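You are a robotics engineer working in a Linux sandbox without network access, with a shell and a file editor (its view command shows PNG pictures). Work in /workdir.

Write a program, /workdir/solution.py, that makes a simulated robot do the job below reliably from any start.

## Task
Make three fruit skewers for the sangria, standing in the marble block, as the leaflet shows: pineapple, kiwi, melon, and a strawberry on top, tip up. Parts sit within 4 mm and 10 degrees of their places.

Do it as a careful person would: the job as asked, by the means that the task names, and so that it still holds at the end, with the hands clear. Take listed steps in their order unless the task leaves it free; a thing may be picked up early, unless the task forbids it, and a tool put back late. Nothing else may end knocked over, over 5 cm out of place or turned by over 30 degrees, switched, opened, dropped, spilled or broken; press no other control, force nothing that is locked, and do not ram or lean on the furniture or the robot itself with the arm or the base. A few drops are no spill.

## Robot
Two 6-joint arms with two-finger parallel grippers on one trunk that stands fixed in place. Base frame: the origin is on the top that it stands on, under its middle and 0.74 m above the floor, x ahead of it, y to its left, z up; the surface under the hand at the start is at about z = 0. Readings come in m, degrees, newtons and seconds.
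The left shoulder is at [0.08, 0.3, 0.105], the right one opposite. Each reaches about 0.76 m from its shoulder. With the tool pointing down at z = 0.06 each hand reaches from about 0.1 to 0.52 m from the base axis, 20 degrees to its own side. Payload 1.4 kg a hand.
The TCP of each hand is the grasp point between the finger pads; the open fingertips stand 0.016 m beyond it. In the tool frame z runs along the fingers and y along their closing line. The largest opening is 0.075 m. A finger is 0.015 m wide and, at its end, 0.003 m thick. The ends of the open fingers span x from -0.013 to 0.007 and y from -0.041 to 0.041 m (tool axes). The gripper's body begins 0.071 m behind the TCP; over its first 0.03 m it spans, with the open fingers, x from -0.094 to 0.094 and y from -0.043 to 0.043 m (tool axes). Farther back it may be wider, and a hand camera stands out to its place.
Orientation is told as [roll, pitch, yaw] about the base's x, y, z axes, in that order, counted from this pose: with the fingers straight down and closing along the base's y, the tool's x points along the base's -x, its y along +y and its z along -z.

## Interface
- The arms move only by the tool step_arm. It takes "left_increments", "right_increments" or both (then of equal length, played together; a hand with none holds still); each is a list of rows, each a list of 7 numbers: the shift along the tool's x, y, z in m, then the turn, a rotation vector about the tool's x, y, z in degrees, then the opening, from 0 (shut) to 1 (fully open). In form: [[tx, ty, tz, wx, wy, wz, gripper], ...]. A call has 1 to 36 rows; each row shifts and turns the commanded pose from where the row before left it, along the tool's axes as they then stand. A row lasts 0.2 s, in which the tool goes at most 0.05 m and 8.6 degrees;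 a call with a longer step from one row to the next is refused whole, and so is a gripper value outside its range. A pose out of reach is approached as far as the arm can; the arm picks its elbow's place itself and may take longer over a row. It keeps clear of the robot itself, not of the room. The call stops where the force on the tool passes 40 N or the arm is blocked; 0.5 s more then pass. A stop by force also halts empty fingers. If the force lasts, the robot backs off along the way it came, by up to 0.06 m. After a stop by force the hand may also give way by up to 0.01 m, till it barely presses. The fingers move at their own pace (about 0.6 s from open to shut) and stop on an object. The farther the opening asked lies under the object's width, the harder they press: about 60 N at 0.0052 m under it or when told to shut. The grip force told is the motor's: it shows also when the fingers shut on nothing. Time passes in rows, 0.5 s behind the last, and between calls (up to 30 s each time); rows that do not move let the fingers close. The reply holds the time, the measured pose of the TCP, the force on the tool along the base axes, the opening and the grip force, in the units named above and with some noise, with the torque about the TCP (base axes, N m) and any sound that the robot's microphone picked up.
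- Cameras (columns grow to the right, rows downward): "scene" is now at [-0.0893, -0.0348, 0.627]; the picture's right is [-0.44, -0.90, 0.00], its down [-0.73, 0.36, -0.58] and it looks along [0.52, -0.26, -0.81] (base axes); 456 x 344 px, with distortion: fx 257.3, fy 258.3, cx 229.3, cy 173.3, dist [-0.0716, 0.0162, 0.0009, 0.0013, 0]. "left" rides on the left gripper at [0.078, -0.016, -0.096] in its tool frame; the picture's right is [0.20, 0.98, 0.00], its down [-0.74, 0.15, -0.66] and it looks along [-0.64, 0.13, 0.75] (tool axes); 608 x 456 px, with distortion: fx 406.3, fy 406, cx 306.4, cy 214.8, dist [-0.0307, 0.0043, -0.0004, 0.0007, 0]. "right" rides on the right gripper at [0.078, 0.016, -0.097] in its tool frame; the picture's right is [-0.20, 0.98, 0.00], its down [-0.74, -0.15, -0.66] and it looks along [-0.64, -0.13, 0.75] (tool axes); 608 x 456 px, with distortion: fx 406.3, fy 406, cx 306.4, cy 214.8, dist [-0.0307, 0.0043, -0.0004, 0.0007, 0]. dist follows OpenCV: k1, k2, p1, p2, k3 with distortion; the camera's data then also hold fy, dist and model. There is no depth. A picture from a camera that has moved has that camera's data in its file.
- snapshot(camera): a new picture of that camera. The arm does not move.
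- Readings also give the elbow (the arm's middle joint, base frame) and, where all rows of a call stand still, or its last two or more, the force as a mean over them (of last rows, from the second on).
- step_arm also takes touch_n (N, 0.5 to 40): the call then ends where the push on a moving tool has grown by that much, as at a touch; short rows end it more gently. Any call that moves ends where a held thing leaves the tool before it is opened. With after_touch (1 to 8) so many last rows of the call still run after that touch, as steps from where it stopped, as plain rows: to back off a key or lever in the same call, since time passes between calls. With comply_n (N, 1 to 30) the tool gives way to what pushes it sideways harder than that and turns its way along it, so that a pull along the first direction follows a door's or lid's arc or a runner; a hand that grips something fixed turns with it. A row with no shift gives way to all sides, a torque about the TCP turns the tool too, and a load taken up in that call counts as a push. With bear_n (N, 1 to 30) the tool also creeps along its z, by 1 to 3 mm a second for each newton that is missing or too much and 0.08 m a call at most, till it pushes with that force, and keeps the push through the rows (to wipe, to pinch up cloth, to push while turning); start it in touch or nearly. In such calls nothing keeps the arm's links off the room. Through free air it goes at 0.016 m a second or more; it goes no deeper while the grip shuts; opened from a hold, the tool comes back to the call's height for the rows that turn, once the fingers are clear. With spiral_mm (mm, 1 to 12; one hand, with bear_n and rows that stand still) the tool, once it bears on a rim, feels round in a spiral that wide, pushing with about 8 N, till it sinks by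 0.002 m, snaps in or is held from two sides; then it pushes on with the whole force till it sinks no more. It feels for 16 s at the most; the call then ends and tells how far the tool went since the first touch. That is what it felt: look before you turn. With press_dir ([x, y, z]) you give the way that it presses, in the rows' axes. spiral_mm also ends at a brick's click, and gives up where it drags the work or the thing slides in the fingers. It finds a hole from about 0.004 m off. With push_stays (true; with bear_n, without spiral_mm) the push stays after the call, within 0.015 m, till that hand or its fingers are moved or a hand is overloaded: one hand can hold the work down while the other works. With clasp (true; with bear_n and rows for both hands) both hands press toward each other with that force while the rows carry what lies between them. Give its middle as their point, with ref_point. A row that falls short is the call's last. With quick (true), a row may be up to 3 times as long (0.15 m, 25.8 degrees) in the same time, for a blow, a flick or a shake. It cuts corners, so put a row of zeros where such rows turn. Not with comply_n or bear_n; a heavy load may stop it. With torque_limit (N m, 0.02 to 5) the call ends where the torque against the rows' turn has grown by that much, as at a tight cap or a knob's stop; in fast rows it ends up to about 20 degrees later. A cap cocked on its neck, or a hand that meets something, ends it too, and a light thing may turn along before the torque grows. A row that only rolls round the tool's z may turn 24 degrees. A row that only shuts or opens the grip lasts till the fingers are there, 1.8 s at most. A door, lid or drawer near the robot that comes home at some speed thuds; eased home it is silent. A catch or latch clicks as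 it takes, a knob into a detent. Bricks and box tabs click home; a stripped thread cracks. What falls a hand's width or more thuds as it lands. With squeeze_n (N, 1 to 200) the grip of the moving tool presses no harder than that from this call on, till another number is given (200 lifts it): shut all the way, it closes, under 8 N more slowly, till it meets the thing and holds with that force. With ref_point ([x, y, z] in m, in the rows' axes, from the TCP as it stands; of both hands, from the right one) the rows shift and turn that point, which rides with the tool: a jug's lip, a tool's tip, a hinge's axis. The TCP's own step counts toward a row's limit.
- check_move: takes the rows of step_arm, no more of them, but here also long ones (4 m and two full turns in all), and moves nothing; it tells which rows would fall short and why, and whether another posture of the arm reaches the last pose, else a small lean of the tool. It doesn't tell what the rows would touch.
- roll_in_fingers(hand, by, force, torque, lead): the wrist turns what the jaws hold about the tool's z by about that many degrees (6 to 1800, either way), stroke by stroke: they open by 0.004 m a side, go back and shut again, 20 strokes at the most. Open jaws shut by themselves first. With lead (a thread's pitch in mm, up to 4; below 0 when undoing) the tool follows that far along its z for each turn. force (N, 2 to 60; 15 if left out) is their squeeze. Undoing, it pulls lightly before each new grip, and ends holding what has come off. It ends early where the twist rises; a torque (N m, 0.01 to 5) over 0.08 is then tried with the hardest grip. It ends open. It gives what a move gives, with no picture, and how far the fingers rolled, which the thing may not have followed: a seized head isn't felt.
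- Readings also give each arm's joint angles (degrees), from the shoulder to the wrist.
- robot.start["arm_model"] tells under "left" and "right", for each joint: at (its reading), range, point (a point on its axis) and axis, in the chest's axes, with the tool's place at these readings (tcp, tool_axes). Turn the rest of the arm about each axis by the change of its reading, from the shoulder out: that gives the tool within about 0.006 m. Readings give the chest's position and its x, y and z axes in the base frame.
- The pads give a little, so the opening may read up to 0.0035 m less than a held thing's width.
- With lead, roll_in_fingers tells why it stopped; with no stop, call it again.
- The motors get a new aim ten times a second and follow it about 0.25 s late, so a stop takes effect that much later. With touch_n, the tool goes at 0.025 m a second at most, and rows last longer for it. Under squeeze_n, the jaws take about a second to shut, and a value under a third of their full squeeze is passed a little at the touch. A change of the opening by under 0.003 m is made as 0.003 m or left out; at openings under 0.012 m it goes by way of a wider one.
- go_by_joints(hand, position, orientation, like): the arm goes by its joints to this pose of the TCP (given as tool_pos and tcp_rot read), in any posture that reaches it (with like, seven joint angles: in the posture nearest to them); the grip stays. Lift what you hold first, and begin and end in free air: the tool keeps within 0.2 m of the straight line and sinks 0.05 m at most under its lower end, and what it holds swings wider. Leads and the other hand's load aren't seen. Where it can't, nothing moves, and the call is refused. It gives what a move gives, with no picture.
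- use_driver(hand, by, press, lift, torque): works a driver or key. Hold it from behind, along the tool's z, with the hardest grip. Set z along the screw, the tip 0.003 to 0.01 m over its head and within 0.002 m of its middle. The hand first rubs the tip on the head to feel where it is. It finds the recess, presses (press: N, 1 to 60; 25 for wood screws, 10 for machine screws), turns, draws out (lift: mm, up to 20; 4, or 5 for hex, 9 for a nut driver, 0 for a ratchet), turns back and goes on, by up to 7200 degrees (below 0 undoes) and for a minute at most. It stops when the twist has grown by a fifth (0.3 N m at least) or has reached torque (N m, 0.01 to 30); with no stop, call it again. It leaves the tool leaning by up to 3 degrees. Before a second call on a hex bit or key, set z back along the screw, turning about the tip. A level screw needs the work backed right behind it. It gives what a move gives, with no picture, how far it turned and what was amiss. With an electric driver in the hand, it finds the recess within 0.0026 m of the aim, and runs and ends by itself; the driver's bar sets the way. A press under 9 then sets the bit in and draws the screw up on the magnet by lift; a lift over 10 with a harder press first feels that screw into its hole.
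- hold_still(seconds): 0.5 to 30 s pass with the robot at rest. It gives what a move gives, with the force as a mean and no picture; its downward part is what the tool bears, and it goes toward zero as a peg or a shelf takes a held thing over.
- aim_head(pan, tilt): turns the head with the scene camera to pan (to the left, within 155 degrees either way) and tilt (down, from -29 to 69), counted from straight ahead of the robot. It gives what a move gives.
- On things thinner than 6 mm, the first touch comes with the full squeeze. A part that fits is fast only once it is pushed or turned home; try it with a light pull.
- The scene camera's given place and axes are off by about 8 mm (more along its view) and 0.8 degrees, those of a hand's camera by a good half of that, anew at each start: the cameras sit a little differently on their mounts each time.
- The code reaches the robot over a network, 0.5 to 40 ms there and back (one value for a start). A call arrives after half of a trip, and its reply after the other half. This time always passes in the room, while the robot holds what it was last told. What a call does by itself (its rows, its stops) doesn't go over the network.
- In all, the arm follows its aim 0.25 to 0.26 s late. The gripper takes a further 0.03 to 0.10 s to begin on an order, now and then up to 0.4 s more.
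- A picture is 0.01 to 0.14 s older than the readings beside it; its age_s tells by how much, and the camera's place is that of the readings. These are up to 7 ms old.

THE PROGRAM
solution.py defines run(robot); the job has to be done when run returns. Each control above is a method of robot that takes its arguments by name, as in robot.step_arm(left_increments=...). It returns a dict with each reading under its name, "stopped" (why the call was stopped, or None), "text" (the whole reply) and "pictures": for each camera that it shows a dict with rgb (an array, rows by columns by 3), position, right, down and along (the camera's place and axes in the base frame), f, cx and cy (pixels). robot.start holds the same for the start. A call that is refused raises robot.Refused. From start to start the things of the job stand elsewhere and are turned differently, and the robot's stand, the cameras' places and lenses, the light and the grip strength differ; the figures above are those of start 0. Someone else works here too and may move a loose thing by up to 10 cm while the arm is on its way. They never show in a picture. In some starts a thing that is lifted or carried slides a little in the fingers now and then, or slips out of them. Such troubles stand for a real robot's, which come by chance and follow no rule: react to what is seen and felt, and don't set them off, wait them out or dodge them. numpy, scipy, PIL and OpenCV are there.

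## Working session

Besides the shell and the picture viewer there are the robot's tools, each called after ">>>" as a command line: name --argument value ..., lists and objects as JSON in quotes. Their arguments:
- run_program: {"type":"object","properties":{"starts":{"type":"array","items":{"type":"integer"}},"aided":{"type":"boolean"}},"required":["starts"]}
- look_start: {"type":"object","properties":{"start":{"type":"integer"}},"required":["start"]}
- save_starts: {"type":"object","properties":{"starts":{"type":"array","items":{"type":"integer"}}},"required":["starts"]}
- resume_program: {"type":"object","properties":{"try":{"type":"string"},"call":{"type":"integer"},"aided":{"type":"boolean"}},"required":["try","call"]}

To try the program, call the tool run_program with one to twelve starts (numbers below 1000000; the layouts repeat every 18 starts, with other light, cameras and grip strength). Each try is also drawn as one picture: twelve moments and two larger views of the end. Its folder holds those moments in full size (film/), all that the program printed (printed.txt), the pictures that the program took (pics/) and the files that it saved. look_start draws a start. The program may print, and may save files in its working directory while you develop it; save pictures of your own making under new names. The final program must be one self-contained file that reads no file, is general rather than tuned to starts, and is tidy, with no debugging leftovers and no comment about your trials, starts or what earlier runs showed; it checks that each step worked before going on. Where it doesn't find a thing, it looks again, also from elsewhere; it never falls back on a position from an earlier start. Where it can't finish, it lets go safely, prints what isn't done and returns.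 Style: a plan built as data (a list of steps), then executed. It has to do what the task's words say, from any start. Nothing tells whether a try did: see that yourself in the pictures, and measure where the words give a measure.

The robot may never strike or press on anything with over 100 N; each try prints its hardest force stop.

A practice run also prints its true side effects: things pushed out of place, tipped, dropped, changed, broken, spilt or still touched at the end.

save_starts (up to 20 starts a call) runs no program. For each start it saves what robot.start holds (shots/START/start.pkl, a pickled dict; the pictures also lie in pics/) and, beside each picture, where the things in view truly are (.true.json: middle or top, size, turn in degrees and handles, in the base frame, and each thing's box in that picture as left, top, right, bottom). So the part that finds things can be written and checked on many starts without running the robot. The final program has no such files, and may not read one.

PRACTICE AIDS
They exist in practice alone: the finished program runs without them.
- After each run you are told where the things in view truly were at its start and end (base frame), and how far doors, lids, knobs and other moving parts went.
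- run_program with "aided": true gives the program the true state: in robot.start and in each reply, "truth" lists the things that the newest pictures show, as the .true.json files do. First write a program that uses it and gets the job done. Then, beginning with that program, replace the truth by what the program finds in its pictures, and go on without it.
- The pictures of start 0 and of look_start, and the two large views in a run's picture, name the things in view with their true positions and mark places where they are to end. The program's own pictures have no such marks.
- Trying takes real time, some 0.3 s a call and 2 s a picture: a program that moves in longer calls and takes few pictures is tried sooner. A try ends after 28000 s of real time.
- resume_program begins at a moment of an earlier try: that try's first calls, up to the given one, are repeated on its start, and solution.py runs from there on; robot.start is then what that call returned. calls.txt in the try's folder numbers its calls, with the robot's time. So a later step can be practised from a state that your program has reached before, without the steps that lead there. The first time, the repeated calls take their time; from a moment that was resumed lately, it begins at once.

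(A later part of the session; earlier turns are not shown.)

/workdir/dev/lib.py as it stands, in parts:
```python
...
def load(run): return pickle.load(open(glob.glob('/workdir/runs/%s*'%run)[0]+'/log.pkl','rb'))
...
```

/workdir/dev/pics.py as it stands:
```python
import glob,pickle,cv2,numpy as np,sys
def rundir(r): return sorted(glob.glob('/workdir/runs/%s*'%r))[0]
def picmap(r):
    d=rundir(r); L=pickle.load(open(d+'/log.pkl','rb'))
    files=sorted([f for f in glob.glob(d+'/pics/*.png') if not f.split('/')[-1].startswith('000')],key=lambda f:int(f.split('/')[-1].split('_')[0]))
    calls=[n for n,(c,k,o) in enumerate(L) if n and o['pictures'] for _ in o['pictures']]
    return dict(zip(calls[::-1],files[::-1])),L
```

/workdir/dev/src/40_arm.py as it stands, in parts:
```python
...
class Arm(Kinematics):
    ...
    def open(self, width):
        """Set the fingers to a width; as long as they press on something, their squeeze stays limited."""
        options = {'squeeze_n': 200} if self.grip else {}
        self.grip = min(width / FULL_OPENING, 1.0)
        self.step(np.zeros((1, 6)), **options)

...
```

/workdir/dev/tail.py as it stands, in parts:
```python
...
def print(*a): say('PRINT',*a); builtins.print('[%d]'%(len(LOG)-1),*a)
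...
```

>>> run_program --starts '[108,109,110,111,112,113,114,115,116,118,119,120]'

```text
start 108: the program ran to its end; ended at 731 s after 468 calls; force stops 0; side effects: none; picture: runs/025_start108/film.png
truly, at the start (base frame, m): marble skewer block middle [0.341, -0.313, 0.016], turned 100.0 degrees; skewer middle [0.449, -0.279, 0.086], turned -90.0 degrees; pineapple chunk middle [0.192, -0.02, 0.015], turned 92.0 degrees; kiwi round middle [0.349, -0.55, 0.013], turned 97.0 degrees; melon ball middle [0.329, -0.108, 0.017], turned 58.0 degrees; hulled strawberry middle [0.371, -0.623, 0.021], turned 63.0 degrees; skewer middle [0.448, -0.322, 0.086], turned -90.0 degrees; pineapple chunk middle [0.186, -0.096, 0.015], turned 24.0 degrees; kiwi round middle [0.418, -0.529, 0.013], turned 29.0 degrees; melon ball middle [0.264, -0.027, 0.017], turned -10.0 degrees; hulled strawberry middle [0.44, -0.602, 0.021], turned -5.0 degrees; skewer middle [0.449, -0.378, 0.086], turned -88.0 degrees; pineapple chunk middle [0.28, -0.571, 0.015], turned -22.0 degrees; kiwi round middle [0.336, -0.033, 0.013], turned -61.0 degrees; melon ball middle [0.302, -0.643, 0.017], turned -56.0 degrees; hulled strawberry middle [0.257, -0.102, 0.021], turned -95.0 degrees
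truly, at the end (base frame, m): marble skewer block middle [0.341, -0.313, 0.016], turned 100.0 degrees; kiwi round middle [0.328, -0.24, 0.085], turned 151.0 degrees; melon ball middle [0.34, -0.314, 0.104], turned 29.0 degrees; hulled strawberry middle [0.329, -0.24, 0.132], turned 122.0 degrees; kiwi round middle [0.341, -0.313, 0.085], turned 49.0 degrees; melon ball middle [0.354, -0.388, 0.104], turned -81.0 degrees; hulled strawberry middle [0.341, -0.313, 0.132], turned 11.0 degrees; kiwi round middle [0.355, -0.386, 0.085], turned -107.0 degrees; melon ball middle [0.328, -0.241, 0.104], turned 22.0 degrees; hulled strawberry middle [0.354, -0.388, 0.132], turned -159.0 degrees
[468] All three skewers are made.

start 109: the program ran to its end; ended at 774 s after 462 calls; force stops 0; side effects: none; picture: runs/025_start109/film.png
truly, at the start (base frame, m): marble skewer block middle [0.263, -0.355, 0.016], turned -26.0 degrees; skewer middle [0.438, -0.27, 0.086], turned -76.0 degrees; pineapple chunk middle [0.172, -0.051, 0.015], turned 103.0 degrees; kiwi round middle [0.302, -0.55, 0.013], turned 89.0 degrees; melon ball middle [0.324, -0.11, 0.017], turned 69.0 degrees; hulled strawberry middle [0.314, -0.625, 0.021], turned 55.0 degrees; skewer middle [0.451, -0.323, 0.086], turned -76.0 degrees; pineapple chunk middle [0.181, -0.126, 0.015], turned 35.0 degrees; kiwi round middle [0.373, -0.538, 0.013], turned 21.0 degrees; melon ball middle [0.244, -0.043, 0.017], turned 1.0 degrees; hulled strawberry middle [0.385, -0.613, 0.021], turned -13.0 degrees; skewer middle [0.464, -0.377, 0.086], turned -76.0 degrees; pineapple chunk middle [0.231, -0.562, 0.015], turned -30.0 degrees; kiwi round middle [0.315, -0.035, 0.013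], turned -50.0 degrees; melon ball middle [0.243, -0.637, 0.017], turned -64.0 degrees; hulled strawberry middle [0.252, -0.118, 0.021], turned -84.0 degrees
truly, at the end (base frame, m): marble skewer block middle [0.263, -0.355, 0.016], turned -26.0 degrees; kiwi round middle [0.195, -0.322, 0.085], turned 117.0 degrees; melon ball middle [0.331, -0.389, 0.104], turned 16.0 degrees; hulled strawberry middle [0.197, -0.322, 0.132], turned 92.0 degrees; kiwi round middle [0.265, -0.355, 0.085], turned 44.0 degrees; melon ball middle [0.264, -0.354, 0.104], turned -77.0 degrees; hulled strawberry middle [0.264, -0.354, 0.132], turned -4.0 degrees; kiwi round middle [0.331, -0.389, 0.085], turned -115.0 degrees; melon ball middle [0.196, -0.322, 0.104], turned -50.0 degrees; hulled strawberry middle [0.332, -0.388, 0.132], turned -135.0 degrees
[462] All three skewers are made.

start 110: the program ran to its end; ended at 922 s after 555 calls; force stops 0; side effects: none; picture: runs/025_start110/film.png
truly, at the start (base frame, m): marble skewer block middle [0.24, -0.337, 0.016], turned 13.0 degrees; skewer middle [0.454, -0.174, 0.086], turned -105.0 degrees; pineapple chunk middle [0.169, -0.118, 0.015], turned 95.0 degrees; kiwi round middle [0.338, -0.509, 0.013], turned 53.0 degrees; melon ball middle [0.309, -0.199, 0.017], turned 61.0 degrees; hulled strawberry middle [0.303, -0.577, 0.021], turned 19.0 degrees; skewer middle [0.439, -0.227, 0.086], turned -105.0 degrees; pineapple chunk middle [0.165, -0.193, 0.015], turned 27.0 degrees; kiwi round middle [0.402, -0.542, 0.013], turned -15.0 degrees; melon ball middle [0.24, -0.121, 0.017], turned -7.0 degrees; hulled strawberry middle [0.368, -0.61, 0.021], turned -49.0 degrees; skewer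 middle [0.425, -0.28, 0.086], turned -105.0 degrees; pineapple chunk middle [0.274, -0.477, 0.015], turned -66.0 degrees; kiwi round middle [0.312, -0.124, 0.013], turned -58.0 degrees; melon ball middle [0.239, -0.544, 0.017], turned -100.0 degrees; hulled strawberry middle [0.237, -0.196, 0.021], turned -92.0 degrees
truly, at the end (base frame, m): marble skewer block middle [0.24, -0.337, 0.016], turned 13.0 degrees; skewer middle [0.167, -0.354, 0.09], turned -176.0 degrees; pineapple chunk middle [0.239, -0.335, 0.067], turned 103.0 degrees; kiwi round middle [0.239, -0.336, 0.085], turned 69.0 degrees; melon ball middle [0.313, -0.32, 0.104], turned 43.0 degrees; hulled strawberry middle [0.314, -0.319, 0.132], turned 65.0 degrees; skewer middle [0.239, -0.336, 0.09], turned 138.0 degrees; pineapple chunk middle [0.313, -0.318, 0.067], turned 103.0 degrees; kiwi round middle [0.167, -0.354, 0.085], turned -17.0 degrees; melon ball middle [0.24, -0.336, 0.104], turned -93.0 degrees; hulled strawberry middle [0.166, -0.354, 0.132], turned -40.0 degrees; skewer middle [0.313, -0.319, 0.09], turned -101.0 degrees; pineapple chunk middle [0.166, -0.354, 0.067], turned -79.0 degrees; kiwi round middle [0.314, -0.319, 0.085], turned -104.0 degrees; melon ball middle [0.166, -0.354, 0.104], turned -103.0 degrees; hulled strawberry middle [0.24, -0.337, 0.132], turned -88.0 degrees
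[53] finding the block, the skewers and the fruit: the right arm was stopped: out of reach
[555] All three skewers are made.

start 111: the program ran to its end; ended at 842 s after 484 calls; force stops 0; side effects: none; picture: runs/025_start111/film.png
truly, at the start (base frame, m): marble skewer block middle [0.188, -0.065, 0.016], turned 141.0 degrees; skewer middle [0.388, -0.024, 0.086], turned -87.0 degrees; pineapple chunk middle [0.226, 0.298, 0.015], turned 70.0 degrees; kiwi round middle [0.324, -0.26, 0.013], turned 90.0 degrees; melon ball middle [0.319, 0.164, 0.017], turned 36.0 degrees; hulled strawberry middle [0.338, -0.334, 0.021], turned 56.0 degrees; skewer middle [0.392, -0.079, 0.086], turned -87.0 degrees; pineapple chunk middle [0.191, 0.23, 0.015], turned 2.0 degrees; kiwi round middle [0.395, -0.247, 0.013], turned 22.0 degrees; melon ball middle [0.29, 0.265, 0.017], turned -32.0 degrees; hulled strawberry middle [0.409, -0.322, 0.021], turned -12.0 degrees; skewer middle [0.395, -0.133, 0.086], turned -87.0 degrees; pineapple chunk middle [0.253, -0.272, 0.015], turned -29.0 degrees; kiwi round middle [0.354, 0.232, 0.013], turned -83.0 degrees; melon ball middle [0.267, -0.347, 0.017], turned -63.0 degrees; hulled strawberry middle [0.255, 0.197, 0.021], turned -117.0 degrees
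truly, at the end (base frame, m): marble skewer block middle [0.188, -0.065, 0.016], turned 141.0 degrees; skewer middle [0.246, -0.112, 0.09], turned -50.0 degrees; pineapple chunk middle [0.247, -0.112, 0.067], turned 49.0 degrees; kiwi round middle [0.188, -0.064, 0.085], turned 155.0 degrees; melon ball middle [0.131, -0.017, 0.104], turned -15.0 degrees; hulled strawberry middle [0.189, -0.065, 0.132], turned 129.0 degrees; skewer middle [0.188, -0.065, 0.09], turned -95.0 degrees; pineapple chunk middle [0.188, -0.064, 0.067], turned -41.0 degrees; kiwi round middle [0.13, -0.018, 0.085], turned 90.0 degrees; melon ball middle [0.189, -0.065, 0.104], turned -125.0 degrees; hulled strawberry middle [0.245, -0.112, 0.132], turned 39.0 degrees; skewer middle [0.13, -0.017, 0.09], turned -95.0 degrees; pineapple chunk middle [0.13, -0.017, 0.067], turned 49.0 degrees; kiwi round middle [0.245, -0.112, 0.085], turned -125.0 degrees; melon ball middle [0.246, -0.112, 0.104], turned -49.0 degrees; hulled strawberry middle [0.131, -0.016, 0.132], turned -107.0 degrees
[484] All three skewers are made.

start 112: the program ran to its end; ended at 827 s after 493 calls; force stops 0; side effects: none; picture: runs/025_start112/film.png
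truly, at the start (base frame, m): marble skewer block middle [0.237, -0.28, 0.016], turned 163.0 degrees; skewer middle [0.448, -0.31, 0.086], turned -102.0 degrees; pineapple chunk middle [0.19, -0.039, 0.015], turned 111.0 degrees; kiwi round middle [0.261, -0.554, 0.013], turned 94.0 degrees; melon ball middle [0.349, -0.078, 0.017], turned 77.0 degrees; hulled strawberry middle [0.279, -0.627, 0.021], turned 60.0 degrees; skewer middle [0.438, -0.363, 0.086], turned -101.0 degrees; pineapple chunk middle [0.209, -0.113, 0.015], turned 43.0 degrees; melon ball middle [0.26, -0.022, 0.017], turned 9.0 degrees; hulled strawberry middle [0.349, -0.61, 0.021], turned -8.0 degrees; skewer middle [0.427, -0.417, 0.086], turned -101.0 degrees; pineapple chunk middle [0.191, -0.571, 0.015], turned -25.0 degrees; kiwi round middle [0.33, -0.004, 0.013], turned -42.0 degrees; melon ball middle [0.209, -0.644, 0.017], turned -59.0 degrees; hulled strawberry middle [0.279, -0.095, 0.021], turned -76.0 degrees; pale cork middle [0.427, 0.26, 0.016], turned -2.0 degrees
truly, at the end (base frame, m): marble skewer block middle [0.237, -0.28, 0.016], turned 162.0 degrees; kiwi round middle [0.237, -0.281, 0.085], turned 153.0 degrees; melon ball middle [0.237, -0.279, 0.104], turned 45.0 degrees; hulled strawberry middle [0.165, -0.257, 0.132], turned 127.0 degrees; kiwi round middle [0.309, -0.304, 0.085], turned 57.0 degrees; melon ball middle [0.309, -0.304, 0.104], turned -56.0 degrees; hulled strawberry middle [0.238, -0.28, 0.132], turned 14.0 degrees; pineapple chunk middle [0.236, -0.281, 0.067], turned -15.0 degrees; kiwi round middle [0.165, -0.258, 0.085], turned -63.0 degrees; melon ball middle [0.165, -0.258, 0.104], turned 17.0 degrees; hulled strawberry middle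 [0.309, -0.303, 0.132], turned -120.0 degrees
[493] All three skewers are made.

start 113: the program ran to its end; ended at 723 s after 480 calls; force stops 0; side effects: none; picture: runs/025_start113/film.png
truly, at the start (base frame, m): marble skewer block middle [0.295, -0.37, 0.016], turned -157.0 degrees; skewer middle [0.458, -0.309, 0.086], turned -89.0 degrees; pineapple chunk middle [0.313, -0.066, 0.015], turned 93.0 degrees; kiwi round middle [0.237, -0.53, 0.013], turned 88.0 degrees; melon ball middle [0.451, -0.153, 0.017], turned 59.0 degrees; hulled strawberry middle [0.247, -0.606, 0.021], turned 54.0 degrees; skewer middle [0.459, -0.364, 0.086], turned -89.0 degrees; pineapple chunk middle [0.307, -0.142, 0.015], turned 25.0 degrees; kiwi round middle [0.308, -0.521, 0.013], turned 20.0 degrees; melon ball middle [0.385, -0.072, 0.017], turned -9.0 degrees; hulled strawberry middle [0.318, -0.596, 0.021], turned -14.0 degrees; skewer middle [0.461, -0.419, 0.086], turned -89.0 degrees; pineapple chunk middle [0.166, -0.54, 0.015], turned -31.0 degrees; kiwi round middle [0.457, -0.077, 0.013], turned -60.0 degrees; melon ball middle [0.176, -0.615, 0.017], turned -65.0 degrees; hulled strawberry middle [0.379, -0.148, 0.021], turned -94.0 degrees
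truly, at the end (base frame, m): marble skewer block middle [0.295, -0.37, 0.016], turned -157.0 degrees; kiwi round middle [0.296, -0.369, 0.085], turned 104.0 degrees; melon ball middle [0.364, -0.339, 0.104], turned 46.0 degrees; hulled strawberry middle [0.228, -0.399, 0.132], turned 73.0 degrees; kiwi round middle [0.228, -0.399, 0.085], turned 1.0 degrees; melon ball middle [0.295, -0.37, 0.104], turned -74.0 degrees; hulled strawberry middle [0.295, -0.37, 0.132], turned -2.0 degrees; kiwi round middle [0.363, -0.339, 0.085], turned -77.0 degrees; melon ball middle [0.226, -0.4, 0.104], turned -18.0 degrees; hulled strawberry middle [0.365, -0.34, 0.132], turned -127.0 degrees
[480] All three skewers are made.

start 114: the program ran to its end; ended at 770 s after 455 calls; force stops 0; side effects: none; picture: runs/025_start114/film.png
truly, at the start (base frame, m): marble skewer block middle [0.233, -0.297, 0.016], turned 173.0 degrees; skewer middle [0.41, -0.272, 0.086], turned -79.0 degrees; pineapple chunk middle [0.169, -0.013, 0.015], turned 90.0 degrees; kiwi round middle [0.297, -0.536, 0.013], turned 81.0 degrees; melon ball middle [0.304, -0.105, 0.017], turned 56.0 degrees; hulled strawberry middle [0.298, -0.612, 0.021], turned 47.0 degrees; skewer middle [0.42, -0.327, 0.086], turned -79.0 degrees; pineapple chunk middle [0.161, -0.088, 0.015], turned 22.0 degrees; kiwi round middle [0.369, -0.535, 0.013], turned 13.0 degrees; melon ball middle [0.241, -0.021, 0.017], turned -12.0 degrees; hulled strawberry middle [0.37, -0.611, 0.021], turned -21.0 degrees; skewer middle [0.431, -0.381, 0.086], turned -79.0 degrees; pineapple chunk middle [0.225, -0.538, 0.015], turned -38.0 degrees; kiwi round middle [0.312, -0.029, 0.013], turned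 -63.0 degrees; melon ball middle [0.226, -0.613, 0.017], turned -72.0 degrees; hulled strawberry middle [0.232, -0.096, 0.021], turned -97.0 degrees
truly, at the end (base frame, m): marble skewer block middle [0.233, -0.297, 0.016], turned 173.0 degrees; skewer middle [0.308, -0.306, 0.09], turned -83.0 degrees; pineapple chunk middle [0.309, -0.306, 0.067], turned -4.0 degrees; kiwi round middle [0.159, -0.289, 0.085], turned 124.0 degrees; melon ball middle [0.309, -0.305, 0.104], turned 27.0 degrees; hulled strawberry middle [0.16, -0.289, 0.132], turned 98.0 degrees; pineapple chunk middle [0.233, -0.297, 0.067], turned -4.0 degrees; kiwi round middle [0.308, -0.306, 0.085], turned 17.0 degrees; melon ball middle [0.234, -0.297, 0.104], turned -68.0 degrees; hulled strawberry middle [0.235, -0.298, 0.132], turned 15.0 degrees; pineapple chunk middle [0.159, -0.288, 0.067], turned -3.0 degrees; kiwi round middle [0.234, -0.296, 0.085], turned -61.0 degrees; melon ball middle [0.159, -0.29, 0.104], turned -43.0 degrees; hulled strawberry middle [0.308, -0.307, 0.132], turned -148.0 degrees
[455] All three skewers are made.

start 115: the program ran to its end; ended at 753 s after 470 calls; force stops 0; side effects: none; picture: runs/025_start115/film.png
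truly, at the start (base frame, m): marble skewer block middle [0.28, -0.369, 0.016], turned 156.0 degrees; skewer middle [0.454, -0.291, 0.086], turned -94.0 degrees; pineapple chunk middle [0.25, -0.115, 0.015], turned 104.0 degrees; kiwi round middle [0.296, -0.546, 0.013], turned 88.0 degrees; melon ball middle [0.402, -0.172, 0.017], turned 70.0 degrees; hulled strawberry middle [0.306, -0.621, 0.021], turned 54.0 degrees; skewer middle [0.45, -0.344, 0.086], turned -94.0 degrees; pineapple chunk middle [0.26, -0.191, 0.015], turned 36.0 degrees; kiwi round middle [0.367, -0.537, 0.013], turned 20.0 degrees; melon ball middle [0.321, -0.106, 0.017], turned 2.0 degrees; hulled strawberry middle [0.377, -0.612, 0.021], turned -14.0 degrees; skewer middle [0.448, -0.4, 0.086], turned -94.0 degrees; pineapple chunk middle [0.224, -0.556, 0.015], turned -31.0 degrees; kiwi round middle [0.393, -0.097, 0.013], turned -49.0 degrees; melon ball middle [0.234, -0.631, 0.017], turned -65.0 degrees; hulled strawberry middle [0.331, -0.181, 0.021], turned -83.0 degrees
truly, at the end (base frame, m): marble skewer block middle [0.28, -0.369, 0.016], turned 156.0 degrees; kiwi round middle [0.281, -0.369, 0.085], turned 104.0 degrees; melon ball middle [0.349, -0.399, 0.104], turned 28.0 degrees; hulled strawberry middle [0.213, -0.34, 0.132], turned 81.0 degrees; pineapple chunk middle [0.211, -0.339, 0.067], turned 69.0 degrees; kiwi round middle [0.212, -0.339, 0.085], turned 23.0 degrees; melon ball middle [0.281, -0.37, 0.104], turned -80.0 degrees; hulled strawberry middle [0.281, -0.37, 0.132], turned -7.0 degrees; skewer middle [0.349, -0.4, 0.09], turned -120.0 degrees; kiwi round middle [0.348, -0.4, 0.085], turned -81.0 degrees; melon ball middle [0.211, -0.339, 0.104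], turned -18.0 degrees; hulled strawberry middle [0.349, -0.399, 0.132], turned -128.0 degrees
[143] pineapple 2: the pineapple is not where it was thought to be
[470] All three skewers are made.

start 116: the program ran to its end; ended at 756 s after 472 calls; force stops 0; side effects: none; picture: runs/025_start116/film.png
truly, at the start (base frame, m): marble skewer block middle [0.266, -0.315, 0.016], turned -47.0 degrees; skewer middle [0.444, -0.277, 0.086], turned -78.0 degrees; pineapple chunk middle [0.314, -0.057, 0.015], turned 103.0 degrees; kiwi round middle [0.269, -0.511, 0.013], turned 87.0 degrees; melon ball middle [0.465, -0.116, 0.017], turned 69.0 degrees; hulled strawberry middle [0.278, -0.586, 0.021], turned 53.0 degrees; skewer middle [0.454, -0.332, 0.086], turned -77.0 degrees; pineapple chunk middle [0.322, -0.132, 0.015], turned 35.0 degrees; kiwi round middle [0.341, -0.503, 0.013], turned 19.0 degrees; melon ball middle [0.385, -0.049, 0.017], turned 1.0 degrees; hulled strawberry middle [0.349, -0.578, 0.021], turned -15.0 degrees; skewer middle [0.466, -0.385, 0.086], turned -78.0 degrees; pineapple chunk middle [0.198, -0.519, 0.015], turned -32.0 degrees; kiwi round middle [0.457, -0.041, 0.013], turned -50.0 degrees; melon ball middle [0.206, -0.595, 0.017], turned -66.0 degrees; hulled strawberry middle [0.394, -0.124, 0.021], turned -84.0 degrees
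truly, at the end (base frame, m): marble skewer block middle [0.266, -0.315, 0.016], turned -47.0 degrees; pineapple chunk middle [0.215, -0.261, 0.067], turned 133.0 degrees; kiwi round middle [0.266, -0.315, 0.085], turned 128.0 degrees; melon ball middle [0.215, -0.261, 0.104], turned 66.0 degrees; hulled strawberry middle [0.214, -0.262, 0.132], turned 109.0 degrees; kiwi round middle [0.318, -0.37, 0.085], turned 44.0 degrees; melon ball middle [0.316, -0.37, 0.104], turned -66.0 degrees; hulled strawberry middle [0.266, -0.315, 0.132], turned 1.0 degrees; kiwi round middle [0.215, -0.262, 0.085], turned -60.0 degrees; melon ball middle [0.267, -0.316, 0.104], turned -36.0 degrees; hulled strawberry middle [0.318, -0.369, 0.132], turned -125.0 degrees
[472] All three skewers are made.

start 118: the program ran to its end; ended at 714 s after 445 calls; force stops 0; side effects: none; picture: runs/025_start118/film.png
truly, at the start (base frame, m): marble skewer block middle [0.248, -0.325, 0.016], turned -134.0 degrees; skewer middle [0.455, -0.28, 0.086], turned -81.0 degrees; pineapple chunk middle [0.274, -0.022, 0.015], turned 93.0 degrees; kiwi round middle [0.383, -0.54, 0.013], turned 73.0 degrees; melon ball middle [0.411, -0.109, 0.017], turned 59.0 degrees; hulled strawberry middle [0.373, -0.615, 0.021], turned 39.0 degrees; skewer middle [0.463, -0.335, 0.086], turned -82.0 degrees; pineapple chunk middle [0.268, -0.098, 0.015], turned 25.0 degrees; kiwi round middle [0.455, -0.549, 0.013], turned 5.0 degrees; melon ball middle [0.345, -0.028, 0.017], turned -9.0 degrees; hulled strawberry middle [0.445, -0.624, 0.021], turned -29.0 degrees; skewer middle [0.471, -0.39, 0.086], turned -82.0 degrees; pineapple chunk middle [0.312, -0.53, 0.015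], turned -46.0 degrees; kiwi round middle [0.417, -0.033, 0.013], turned -60.0 degrees; melon ball middle [0.302, -0.606, 0.017], turned -80.0 degrees; hulled strawberry middle [0.34, -0.104, 0.021], turned -94.0 degrees
truly, at the end (base frame, m): marble skewer block middle [0.248, -0.325, 0.016], turned -134.0 degrees; pineapple chunk middle [0.196, -0.379, 0.067], turned -42.0 degrees; kiwi round middle [0.197, -0.378, 0.085], turned 100.0 degrees; melon ball middle [0.3, -0.27, 0.104], turned 38.0 degrees; hulled strawberry middle [0.249, -0.326, 0.132], turned 75.0 degrees; pineapple chunk middle [0.248, -0.325, 0.067], turned -41.0 degrees; kiwi round middle [0.3, -0.269, 0.085], turned 22.0 degrees; melon ball middle [0.249, -0.326, 0.104], turned -69.0 degrees; hulled strawberry middle [0.197, -0.379, 0.132], turned -19.0 degrees; pineapple chunk middle [0.3, -0.27, 0.067], turned 45.0 degrees; kiwi round middle [0.249, -0.325, 0.085], turned -57.0 degrees; melon ball middle [0.196, -0.378, 0.104], turned -67.0 degrees; hulled strawberry middle [0.301, -0.271, 0.132], turned -119.0 degrees
[445] All three skewers are made.

start 119: the program ran to its end; ended at 743 s after 467 calls; force stops 0; side effects: none; picture: runs/025_start119/film.png
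truly, at the start (base frame, m): marble skewer block middle [0.277, -0.34, 0.016], turned 8.0 degrees; skewer middle [0.444, -0.299, 0.086], turned -80.0 degrees; pineapple chunk middle [0.181, -0.111, 0.015], turned 120.0 degrees; kiwi round middle [0.365, -0.528, 0.013], turned 82.0 degrees; melon ball middle [0.343, -0.126, 0.017], turned 86.0 degrees; hulled strawberry middle [0.367, -0.604, 0.021], turned 48.0 degrees; skewer middle [0.453, -0.353, 0.086], turned -80.0 degrees; pineapple chunk middle [0.21, -0.181, 0.015], turned 52.0 degrees; kiwi round middle [0.437, -0.526, 0.013], turned 14.0 degrees; melon ball middle [0.248, -0.083, 0.017], turned 18.0 degrees; hulled strawberry middle [0.439, -0.602, 0.021], turned -20.0 degrees; skewer middle [0.463, -0.407, 0.086], turned -80.0 degrees; pineapple chunk middle [0.293, -0.53, 0.015], turned -37.0 degrees; kiwi round middle [0.314, -0.055, 0.013], turned -33.0 degrees; melon ball middle [0.295, -0.606, 0.017], turned -71.0 degrees; hulled strawberry middle [0.277, -0.153, 0.021], turned -67.0 degrees
truly, at the end (base frame, m): marble skewer block middle [0.277, -0.34, 0.016], turned 8.0 degrees; pineapple chunk middle [0.352, -0.328, 0.067], turned 99.0 degrees; kiwi round middle [0.204, -0.35, 0.085], turned 61.0 degrees; melon ball middle [0.204, -0.351, 0.104], turned 26.0 degrees; hulled strawberry middle [0.205, -0.35, 0.132], turned 67.0 degrees; kiwi round middle [0.278, -0.339, 0.085], turned 44.0 degrees; melon ball middle [0.277, -0.34, 0.104], turned -70.0 degrees; hulled strawberry middle [0.352, -0.329, 0.132], turned 6.0 degrees; kiwi round middle [0.352, -0.329, 0.085], turned -58.0 degrees; melon ball middle [0.352, -0.327, 0.104], turned -49.0 degrees; hulled strawberry middle [0.279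, -0.339, 0.132], turned -130.0 degrees
[467] All three skewers are made.

start 120: the program ran to its end; ended at 902 s after 628 calls; force stops 0; side effects: none; picture: runs/025_start120/film.png
truly, at the start (base frame, m): marble skewer block middle [0.204, -0.046, 0.016], turned -33.0 degrees; skewer middle [0.367, -0.057, 0.086], turned -83.0 degrees; pineapple chunk middle [0.202, 0.202, 0.015], turned 125.0 degrees; kiwi round middle [0.337, -0.27, 0.013], turned 80.0 degrees; melon ball middle [0.365, 0.203, 0.017], turned 91.0 degrees; hulled strawberry middle [0.338, -0.346, 0.021], turned 46.0 degrees; skewer middle [0.374, -0.112, 0.086], turned -83.0 degrees; pineapple chunk middle [0.238, 0.135, 0.015], turned 57.0 degrees; kiwi round middle [0.409, -0.269, 0.013], turned 12.0 degrees; melon ball middle [0.266, 0.236, 0.017], turned 23.0 degrees; hulled strawberry middle [0.41, -0.345, 0.021], turned -22.0 degrees; skewer middle [0.38, -0.167, 0.086], turned -83.0 degrees; pineapple chunk middle [0.265, -0.27, 0.015], turned -39.0 degrees; kiwi round middle [0.329, 0.27, 0.013], turned -28.0 degrees; melon ball middle [0.266, -0.346, 0.017], turned -73.0 degrees; hulled strawberry middle [0.302, 0.169, 0.021], turned -62.0 degrees
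truly, at the end (base frame, m): marble skewer block middle [0.204, -0.046, 0.016], turned -33.0 degrees; skewer middle [0.204, -0.046, 0.09], turned -153.0 degrees; kiwi round middle [0.266, -0.085, 0.085], turned 76.0 degrees; melon ball middle [0.141, -0.004, 0.104], turned 29.0 degrees; hulled strawberry middle [0.142, -0.005, 0.132], turned 127.0 degrees; skewer middle [0.267, -0.086, 0.09], turned -132.0 degrees; pineapple chunk middle [0.204, -0.045, 0.067], turned 58.0 degrees; kiwi round middle [0.14, -0.004, 0.085], turned 72.0 degrees; melon ball middle [0.267, -0.087, 0.104], turned -47.0 degrees; hulled strawberry middle [0.204, -0.046, 0.132], turned 33.0 degrees; skewer middle [0.141, -0.004, 0.09], turned -21.0 degrees; pineapple chunk middle [0.267, -0.086, 0.067], turned 55.0 degrees; kiwi round middle [0.204, -0.046, 0.085], turned -75.0 degrees; melon ball middle [0.204, -0.046, 0.104], turned -49.0 degrees; hulled strawberry middle [0.266, -0.086, 0.132], turned -71.0 degrees
[226] kiwi 1: the kiwi is not where it was thought to be
[628] All three skewers are made.
```

```bash
cd /workdir && cat dev/stat.py; python3 dev/stat.py 025; for d in runs/025_*; do echo -n "${d#runs/025_start}: "; grep -h astray $d/log.txt | sed 's/.*\[/[/' | tr '\n' ' '; echo; done; python3 - <<'E'
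import pickle
L=pickle.load(open('/workdir/runs/025_start110/log.pkl','rb'))
print([l for l in L[53][2]['text'].split('\n') if 'right' in l and ('joint' in l or 'reach' in l or 'pos' in l)])
E
grep -E "^(4[8-9]|5[0-6]) " runs/025_start110/log.txt | cut -c1-170; grep -E "choose|set_down" runs/025_start120/log.txt | cut -c1-100
```

```text
import re,sys,glob,numpy as np
# descents: per part, the lateral stray and the shortfall of each descent
tot={}
for f in sorted(sum([glob.glob('/workdir/runs/%s*/log.txt'%a) for a in sys.argv[1:]],[])):
    L=open(f).read().split('\n'); out=[]; name=''; cur=[]
    for i,l in enumerate(L):
        if ' choose ' in l and 'NONE' not in l:
            if cur: out.append((name,cur))
            name=l.split()[2][:2]; cur=[]
        if ' settle ' in l and 'H[' in L[i+1] and ' move ' in L[i+2] and i+3<len(L) and 'H[' in L[i+3]:
            off=np.array(re.search(r'off \[(.*?)\]',L[i+2]).group(1).split(),float); cur.append(off)
    out.append((name,cur))
    print(f.split('/')[3][4:],' '.join('%s:%s'%(n,','.join('%.1f%s'%(np.hypot(*o[:2]),'X' if o[2]<-3.2 else '') for o in c)) for n,c in out if n=='sk' or len(c)>1))
    for n,c in out:
        if c: tot.setdefault(n,[]).append(len(c))
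print({n:np.bincount(v).tolist() for n,v in tot.items()})
start108 sk:0.3 sk:0.7 sk:0.7
start109 sk:1.6 sk:1.6 sk:0.6
start110 sk:0.6 sk:1.4X,1.0X,1.8X,1.1 sk:1.1
start111 sk:0.7 sk:0.1 sk:1.2
start112 sk:0.5 sk:0.4 sk:0.7
start113 sk:0.3 sk:1.3 sk:0.2
start114 sk:0.7 sk:0.9 sk:0.5
start115 sk:0.9 sk:0.4 sk:0.5
start116 sk:0.4 sk:1.0X,1.8 sk:0.2
start118 sk:0.3 sk:1.1 sk:0.9
start119 sk:1.3 sk:0.7 sk:0.8
start120 sk:0.8 sk:1.0 sk:2.1X,2.0 me:0.7X,3.5X,0.7X,2.0X,4.7X,2.2X,3.7
{'sk': [0, 33, 2, 0, 1], 'pi': [0, 36], 'ki': [0, 36], 'me': [0, 35, 0, 0, 0, 0, 0, 1], 'st': [0, 36]}
108: [ 0.4 -1.2  0. ] [0.3 0.5 0. ] [ 1.6 -0.   0. ] 
109: [1.4 0.6 0. ] [0.9 0.9 0. ] [0.6 0.6 0. ] 
110: [1.1 0.5 0. ] [ 0.  -0.3  0. ] [-0.7 -0.9  0. ] 
111: [1.5 1.1 0. ] [ 1.2 -0.4  0. ] [-0.3  0.5  0. ] 
112: [0.8 0.2 0. ] [ 0.8 -0.   0. ] [-0.4  0.5  0. ] 
113: [0.6 0.3 0. ] [ 0.3 -0.4  0. ] [1.6 0.  0. ] 
114: [ 0.3 -0.8  0. ] [ 1.2 -0.7  0. ] [ 1.4 -0.1  0. ] 
115: [0.7 0.7 0. ] [ 0.8 -1.1  0. ] [ 1.1 -1.   0. ] 
116: [0.6 0.8 0. ] [-0.3  0.3  0. ] [ 0.1 -0.8  0. ] 
118: [ 1.  -0.5  0. ] [ 0.7 -1.1  0. ] [0.5 0.2 0. ] 
119: [ 0.3 -0.4  0. ] [1.3 0.5 0. ] [1.5 0.2 0. ] 
120: [ 1.1 -0.4  0. ] [-0.8  0.7  0. ] [ 0.9 -0.3  0. ] 
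['right_tool_pos: [0.5167, -0.218, 0.2195]', 'right_joint angles: [9.2, 42.7, 0.0, 23.0, 88.5, 83.3, -14.5]', 'right hand out of reach, approached as far as the arm can: row 8 (row 8: joint 4 at its end (1 is at the shoulder); short by 0.012 m and 2.0 degrees)', "right joints allow a turn about the tool's z of: [130.0, -100.0]"]
49   move r 1 legs to [-128.   22.   57.   72.   90.    0.] [-203. -637.  209.] off [-1.2  2.3  7.5] F [-1.7, -3.7, 3.2]
53 PRINT finding the block, the skewers and the fruit: the right arm was stopped: out of reach
55   move r 1 legs to [  8. -18. 115.  58.  83. -16.] [ 308. -257.  150.] off [-2.   0.3  0.4] F [3.4, 0.9, 2.3]
29 choose skewer hole 0 right at [ 371. -171.    6.] tilt 13 t=101s
56 choose skewer hole 2 right at [ 365. -116.    6.] tilt 13 t=153s
81 choose skewer hole 1 right at [358. -62.   6.] tilt 8 t=203s
119 choose pineapple hole 0 right at [198. 201.   5.] tilt 24 t=272s
149 choose pineapple hole 2 right at [ 256. -273.    5.] tilt 24 t=335s
191 choose pineapple hole 1 right at [233. 133.   5.] tilt 12 t=419s
221 choose kiwi hole 0 right at [ 327. -273.    5.] tilt 24 t=488s
228 choose kiwi hole 0 right at [ 399. -274.    5.] tilt 24 t=506s
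253 choose kiwi hole 2 right at [ 259. -285.    5.] tilt 24 t=560s
280 choose kiwi hole 1 left at [325. 267.   5.] tilt 24 t=619s
325 choose melon hole 0 left at [359. 200.   5.] tilt 24 t=746s
357 choose melon hole 2 left at [260. 234.   5.] tilt 24 t=804s
487 choose melon hole 1 right at [ 255. -350.    6.] tilt 24 t=1097s
519 choose strawberry hole 0 right at [ 327. -349.    5.] tilt 24 t=1190s
556 choose strawberry hole 2 right at [295. 166.   5.] tilt 24 t=1270s
586 choose strawberry hole 1 right at [ 399. -350.    4.] tilt 30 t=1329s
```

```bash
cd /workdir && grep -E "^(37[0-9]|3[89][0-9]|4[0-8][0-9]) " runs/025_start120/log.txt | cut -c1-185
```

```text
370   move l 1 legs to [ 23. -25. 137.  47. 102.  28.] [255. 235.  67.] off [ 0.2 -0.9  1.5] F [1.3, -0.4, -3.0]
371   move l 1 legs to [62. 28. 52. 74. 90. -0.] [255. -86. 199.] off [ 1.9  2.5 -0.2] F [-4.6, 11.1, -9.1]
372   look l me 0.94/88 p0.7 c1 | bl hid| sk 0.92/88 c1 | ho 1.00/200 c1 | me 1.00/45 p0.9 c3 | st 0.91/43 p0.7 c1 | st hid| H[-2.4  0.1 -1.4] -25
373   move l 1 legs to [63. 26. 57. 71. 91. -0.] [257. -83. 192.] off [-1.8 -0.7  0.1] F [3.7, -5.3, 3.8]
378 settle 5 calls, left [-0.3 -0.3 -0.4]
379   look l me 0.96/90 p0.7 c0 | bl hid| sk 0.94/93 c0 | ho 0.99/199 c0 | me 1.00/46 p0.9 c1 | st 0.85/40 p0.7 c0 | st hid| H[-2.4  0.1 -1.4] -25
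380   move l 1 legs to [63. 25. 61. 68. 91. -0.] [255. -84. 185.] off [ 0.1  0.7 -4.7] F [2.1, -4.4, 3.2]
381   look l me 0.95/89 p0.7 c0 | bl hid| sk 0.95/86 c1 | ki 0.98/58 p0.8 c0 | ho 0.99/209 c1 | me 1.00/46 p0.9 c1 | st 0.85/40 p0.7 c0 | H[-2.4  0.1 -1.4] -25
382   move l 1 legs to [63. 26. 55. 72. 92.  1.] [256. -83. 201.] off [-0.2 -0.9 -2. ] F [-2.7, 6.4, -3.9]
383   look l me 0.90/85 p0.7 c0 | bl hid| sk 0.96/90 c1 | ho 1.00/175 c0 | me 1.00/46 p0.9 c1 | st 0.85/40 p0.7 c0 | st 1.00/18 p0.9 c0 | H[-2.4  0.1 -1.4] -25
384   move l 1 legs to [63. 25. 58. 70. 91. -0.] [254. -82. 190.] off [0.5 0.6 1.7] F [2.4, -5.6, 1.5]
392 settle 8 calls, left [-0.4  1.1 -0.5]
393   look l me 0.93/87 p0.7 c0 | bl hid| sk 0.96/92 c0 | ho 0.99/193 c0 | me 1.00/45 p0.9 c0 | st 0.89/42 p0.7 c0 | st hid| H[-2.4  0.1 -1.4] -25
401 settle 8 calls, left [-0.3  0.6  3.2]
402   look l me 0.89/84 p0.7 c0 | bl hid| sk 0.96/86 c0 | ki 1.00/59 p0.8 c0 | ho 1.00/204 c0 | me 1.00/45 p0.9 c0 | st 0.87/41 p0.7 c0 | H[-2.4  0.1 -1.4] -25
410 settle 8 calls, left [ 0.5 -0.3  0.4]
411   look l me 0.94/88 p0.7 c0 | bl hid| sk 0.96/88 c1 | ho 0.99/203 c0 | me 1.00/46 p0.9 c1 | st 0.83/39 p0.7 c1 | st hid| H[-2.4  0.1 -1.4] -25
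412   move l 1 legs to [63. 24. 62. 67. 92. -0.] [253. -86. 187.] off [-0.   3.5 -6.2] F [2.3, -5.6, 6.1]
413   look l me 0.92/86 p0.7 c0 | bl hid| sk 0.45/43 c11 sk? 0.94/89 c17 | ho 0.99/195 c7 | me 1.00/46 p0.8 c6 | st 0.85/41 p0.7 c2 | st hid| H[-2.4  0.1 -1.4] -25
414   move l 1 legs to [63. 26. 56. 72. 92.  1.] [252. -80. 195.] off [ 0.7 -2.   2.3] F [-3.1, 6.4, -4.7]
415   look l me 0.95/88 p0.7 c0 | bl hid| sk 0.94/88 c21 | ho 0.98/197 c6 | me 1.00/46 p0.8 c3 | st 0.81/38 p0.7 c2 | st hid| H[-2.4  0.1 -1.4] -25
416   move l 1 legs to [63. 27. 56. 72. 92. -0.] [254. -86. 190.] off [ 1.2 -1.1  1.8] F [-2.7, 7.1, -4.0]
424 settle 8 calls, left [0.2 0.1 2. ]
425   look l me 0.94/87 p0.7 c0 | bl hid| sk 0.96/94 c9 | ho 0.99/193 c1 | me 1.00/46 p0.9 c1 | st 0.87/41 p0.7 c1 | st hid| H[-2.4  0.1 -1.4] -24
426   move l 1 legs to [63. 26. 60. 68. 92. -0.] [255. -86. 185.] off [ 0.6 -0.3 -4.4] F [3.7, -5.7, 4.0]
427   look l me 0.94/87 p0.7 c0 | bl hid| sk 0.97/90 c5 | ki 0.95/55 p0.8 c0 | ho 1.00/204 c1 | me 1.00/46 p0.9 c2 | st 0.81/38 p0.7 c0 | H[-2.4  0.1 -1.4] -24
428   move l 1 legs to [63. 27. 54. 73. 92. -1.] [254. -88. 198.] off [ 1.3  0.4 -1.2] F [-2.9, 5.7, -4.5]
429   look l me 0.96/89 p0.7 c0 | bl hid| sk 0.98/96 c3 | ho 1.00/177 c1 | me 1.00/46 p0.9 c1 | st 0.85/40 p0.7 c0 | st hid| H[-2.4  0.1 -1.4] -24
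430   move l 1 legs to [63. 25. 59. 70. 92. -0.] [253. -80. 193.] off [-1.3 -0.4 -1.5] F [1.9, -5.3, 2.9]
432 settle 2 calls, left [ 0.1  0.1 -1.2]
433   look l me 0.94/87 p0.7 c0 | bl hid| sk 0.94/87 c14 | ki 0.95/55 p0.8 c2 | ho 0.99/205 c1 | me 1.00/46 p0.9 c1 | st 0.89/42 p0.8 c0 | H[-2.4  0.1 -1.4] -24
441 settle 8 calls, left [ 0.2 -0.5  1.9]
442   look l me 0.91/85 p0.7 c0 | bl hid| sk 0.96/85 c10 | ki 1.00/62 p0.8 c1 | ho 0.99/211 c0 | me 1.00/46 p0.9 c1 | st 0.79/37 p0.7 c0 | H[-2.4  0.2 -1.4] -24
445 settle 3 calls, left [-0.2  0.4 -0.6]
446   look l me 0.94/87 p0.7 c0 | bl hid| sk 0.94/87 c8 | ki 0.95/54 p0.8 c1 | ho 0.99/201 c0 | me 1.00/46 p0.9 c0 | st 0.85/40 p0.7 c0 | H[-2.4  0.2 -1.4] -24
450 settle 4 calls, left [-0.2 -0.2  1.2]
451   look l me 0.94/87 p0.7 c0 | bl hid| sk 0.91/82 c6 | ki 0.98/58 p0.8 c0 | ho 0.99/207 c0 | me 1.00/46 p0.9 c0 | st 0.85/40 p0.7 c0 | H[-2.4  0.2 -1.4] -24
452   move l 1 legs to [63. 23. 63. 67. 92. -0.] [254. -81. 187.] off [-0.7  1.9 -5.7] F [1.4, -4.2, 4.2]
453   look l me 0.92/84 p0.7 c4 | bl hid| sk 0.92/82 c1 | ki 1.00/61 p0.8 c6 | ho 1.00/207 c10 | me 1.00/46 p0.8 c1 | st 0.89/42 p0.7 c1 | H[-2.5  0.2 -1.4] -24
454   move l 1 legs to [63. 24. 59. 70. 92.  1.] [252. -78. 194.] off [ 0.8 -1.6  2.5] F [-3.2, 4.7, -4.2]
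455   look l me 0.93/85 p0.7 c2 | bl hid| sk 0.93/84 c2 | ki 1.00/58 p0.8 c0 | ho 0.99/207 c0 | me 1.00/46 p0.9 c1 | st 0.89/42 p0.7 c0 | H[-2.5  0.2 -1.4] -24
456   move l 1 legs to [63. 28. 55. 72. 92. -0.] [255. -85. 189.] off [ 2.  -2.5  3.7] F [-2.3, 3.0, -1.9]
463 settle 7 calls, left [-0.3  0.1  0.9]
464   look l me 0.89/81 p0.7 c4 | bl hid| sk 0.96/96 c3 | ho 0.99/197 c0 | me 1.00/46 p0.8 c0 | st 0.89/42 p0.8 c0 | st hid| H[-2.5  0.2 -1.4] -24
465   move l 1 legs to [63. 27. 59. 69. 92. -0.] [260. -92. 187.] off [-1.2  4.5 -6.1] F [2.5, -5.7, 4.9]
466   look l me 0.94/88 p0.6 c10 | bl hid| sk 0.95/99 c0 | ho 1.00/188 c0 | me 1.00/47 p0.9 c0 | st 0.92/44 p0.8 c0 | st hid| H[-2.5  0.2 -1.4] -24
467   move l 1 legs to [63. 29. 52. 74. 91. -0.] [256. -87. 193.] off [ 1.7 -0.6  4.4] F [-3.0, 6.1, -5.6]
468   look l me 0.95/89 p0.6 c9 | bl hid| sk 0.95/93 c0 | ho 1.00/203 c0 | me 1.00/46 p0.8 c0 | st 0.85/40 p0.7 c0 | st hid| H[-2.5  0.2 -1.4] -24
469   move l 1 legs to [63. 24. 60. 70. 92. -0.] [253. -78. 190.] off [-1.5 -0.7  1.7] F [3.7, -5.9, 3.6]
471 settle 2 calls, left [-0.1 -0.4 -0.6]
472   look l me 0.94/88 p0.6 c8 | bl hid| sk 0.92/81 c0 | ki 0.98/58 p0.8 c0 | ho 0.98/208 c0 | me 1.00/46 p0.9 c0 | st 0.87/41 p0.8 c0 | H[-2.5  0.2 -1.4] -25
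473   move l 1 legs to [63. 23. 64. 67. 92. -0.] [253. -80. 187.] off [-1.4  1.7 -5.6] F [3.3, -5.1, 4.5]
474   look l me 0.95/87 p0.6 c4 | bl hid| sk 0.92/81 c0 | ki 1.00/62 p0.8 c7 | ho 0.99/207 c16 | me 1.00/46 p0.9 c5 | st 0.81/38 p0.7 c3 | H[-2.5  0.2 -1.4] -25
475   move l 1 legs to [63. 24. 58. 71. 92.  1.] [249. -76. 196.] off [ 1.2 -1.8  3. ] F [-3.2, 7.3, -4.2]
476   look l me 0.94/87 p0.7 c4 | bl hid| sk 0.93/80 c3 | ki 1.00/61 p0.8 c0 | ho 0.97/210 c0 | me 1.00/45 p0.9 c0 | st 0.83/38 p0.7 c0 | H[-2.5  0.2 -1.5] -25
477   move l 1 legs to [63. 28. 54. 72. 92. -0.] [259. -89. 192.] off [-0.8 -0.4  0.4] F [-2.5, 1.5, -1.1]
479 settle 2 calls, left [ 0.  -0.2 -0.3]
480   look l me 0.95/87 p0.6 c3 | bl hid| sk 0.94/97 c7 | ho 0.98/191 c3 | me 1.00/47 p0.8 c1 | st 0.85/41 p0.7 c0 | st hid| H[-2.5  0.2 -1.5] -25
481   move l 1 legs to [63. 26. 59. 68. 92. -0.] [259. -86. 183.] off [ 1.  -3.6 -1.2] F [3.8, -8.5, 4.2]
482   look l me 0.91/85 p0.7 c3 | bl hid| sk 0.93/85 c15 | ki 1.00/61 p0.8 c3 | ho 0.99/212 c2 | me 1.00/47 p0.8 c3 | st 0.92/44 p0.8 c1 | H[-2.5  0.2 -1.5] -25
483   move l 1 legs to [63. 23. 77. 53. 92. -0.] [261. -89. 122.] off [-0.8  0.2 -0.4] F [2.0, -5.2, 2.6]
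485   move l 1 legs to [63. 26. 62. 65. 92. -1.] [262. -94. 167.] off [-0.5  0.9  0.4] F [-2.7, 5.7, -4.1]
486   move l 2 legs to [62.  9. 78. 74. 88. -6.] [213.   7. 198.] off [-1.7 -1.2 -2.2] F [2.2, -5.3, 2.1]
487   look l bl 0.97/66 c1 | sk 0.86/50 c1 | me 1.00/44 p0.7 c0 | sk 0.90/76 c1 | ki 0.99/88 p0.9 c0 | pi 1.00/36 p0.6 c1 | ki 1.00/46 p1.0 c0 | 
487 choose melon hole 1 right at [ 255. -350.    6.] tilt 24 t=1097s
```

```bash
cd /workdir && cat dev/sheet.py | head -30; python3 dev/sheet.py 025_start120 4 1.6 o c200,200,400,456 379 381 411 413 425 427 480 482
```

```text
exec(open('/workdir/dev/lib.py').read()); exec(open('/workdir/dev/pics.py').read())
# sheet.py RUN cols scale [o] [cX0,Y0,X1,Y1] calls...
run,cols,sc=sys.argv[1],int(sys.argv[2]),float(sys.argv[3]); M,L=picmap(run); rest=sys.argv[4:]
S=pickle.load(open(rundir(run)+'/states.pkl','rb')) if 'o' in rest else {}
crop=[list(map(int,a[1:].split(','))) for a in rest if a[0]=='c']
calls=[]
for a in rest:
    if a[0].isdigit():
        lo,hi=map(int,(a.split('-')*2)[:2]); calls+=[n for n in sorted(M) if lo<=n<=hi]
SH={s.name:s for s in (BLOCK,HOLDER,SKEWER,*FRUITS)}
class E_: pass
ims=[]
for n in calls:
    im=cv2.imread(M[n]); cam=list(L[n][2]['pictures'])[0]; d=dict(L[n][2]['pictures'][cam],rgb=im)
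    im=cv2.resize(im,None,fx=sc,fy=sc,interpolation=cv2.INTER_AREA if sc<1 else cv2.INTER_CUBIC)
    if n in S:
        e=E_(); e.pose=S[n]['eye']; lens=Lens(d,e); ops=iter(S[n]['openings'])
        for name,P,_ in S[n]['things']:
            sh=hand_shape(round(next(ops)/MM,1)) if name=='hand' else SH[name]
            for p in lens.outline(sh,P,[],6).pixels: cv2.circle(im,tuple(int(round(v)) for v in ((p+.5)*sc-.5)*16),12,(255,255,0),-1,cv2.LINE_AA,4)
    if cam!='scene': im=im[::-1,::-1].copy()
    if crop: x0,y0,x1,y1=[int(v*sc) for v in crop[0]]; im=im[y0:y1,x0:x1].copy()
    cv2.putText(im,str(n),(4,14),0,0.5,(0,255,255),1); ims.append(im)
tile(ims,cols)
```

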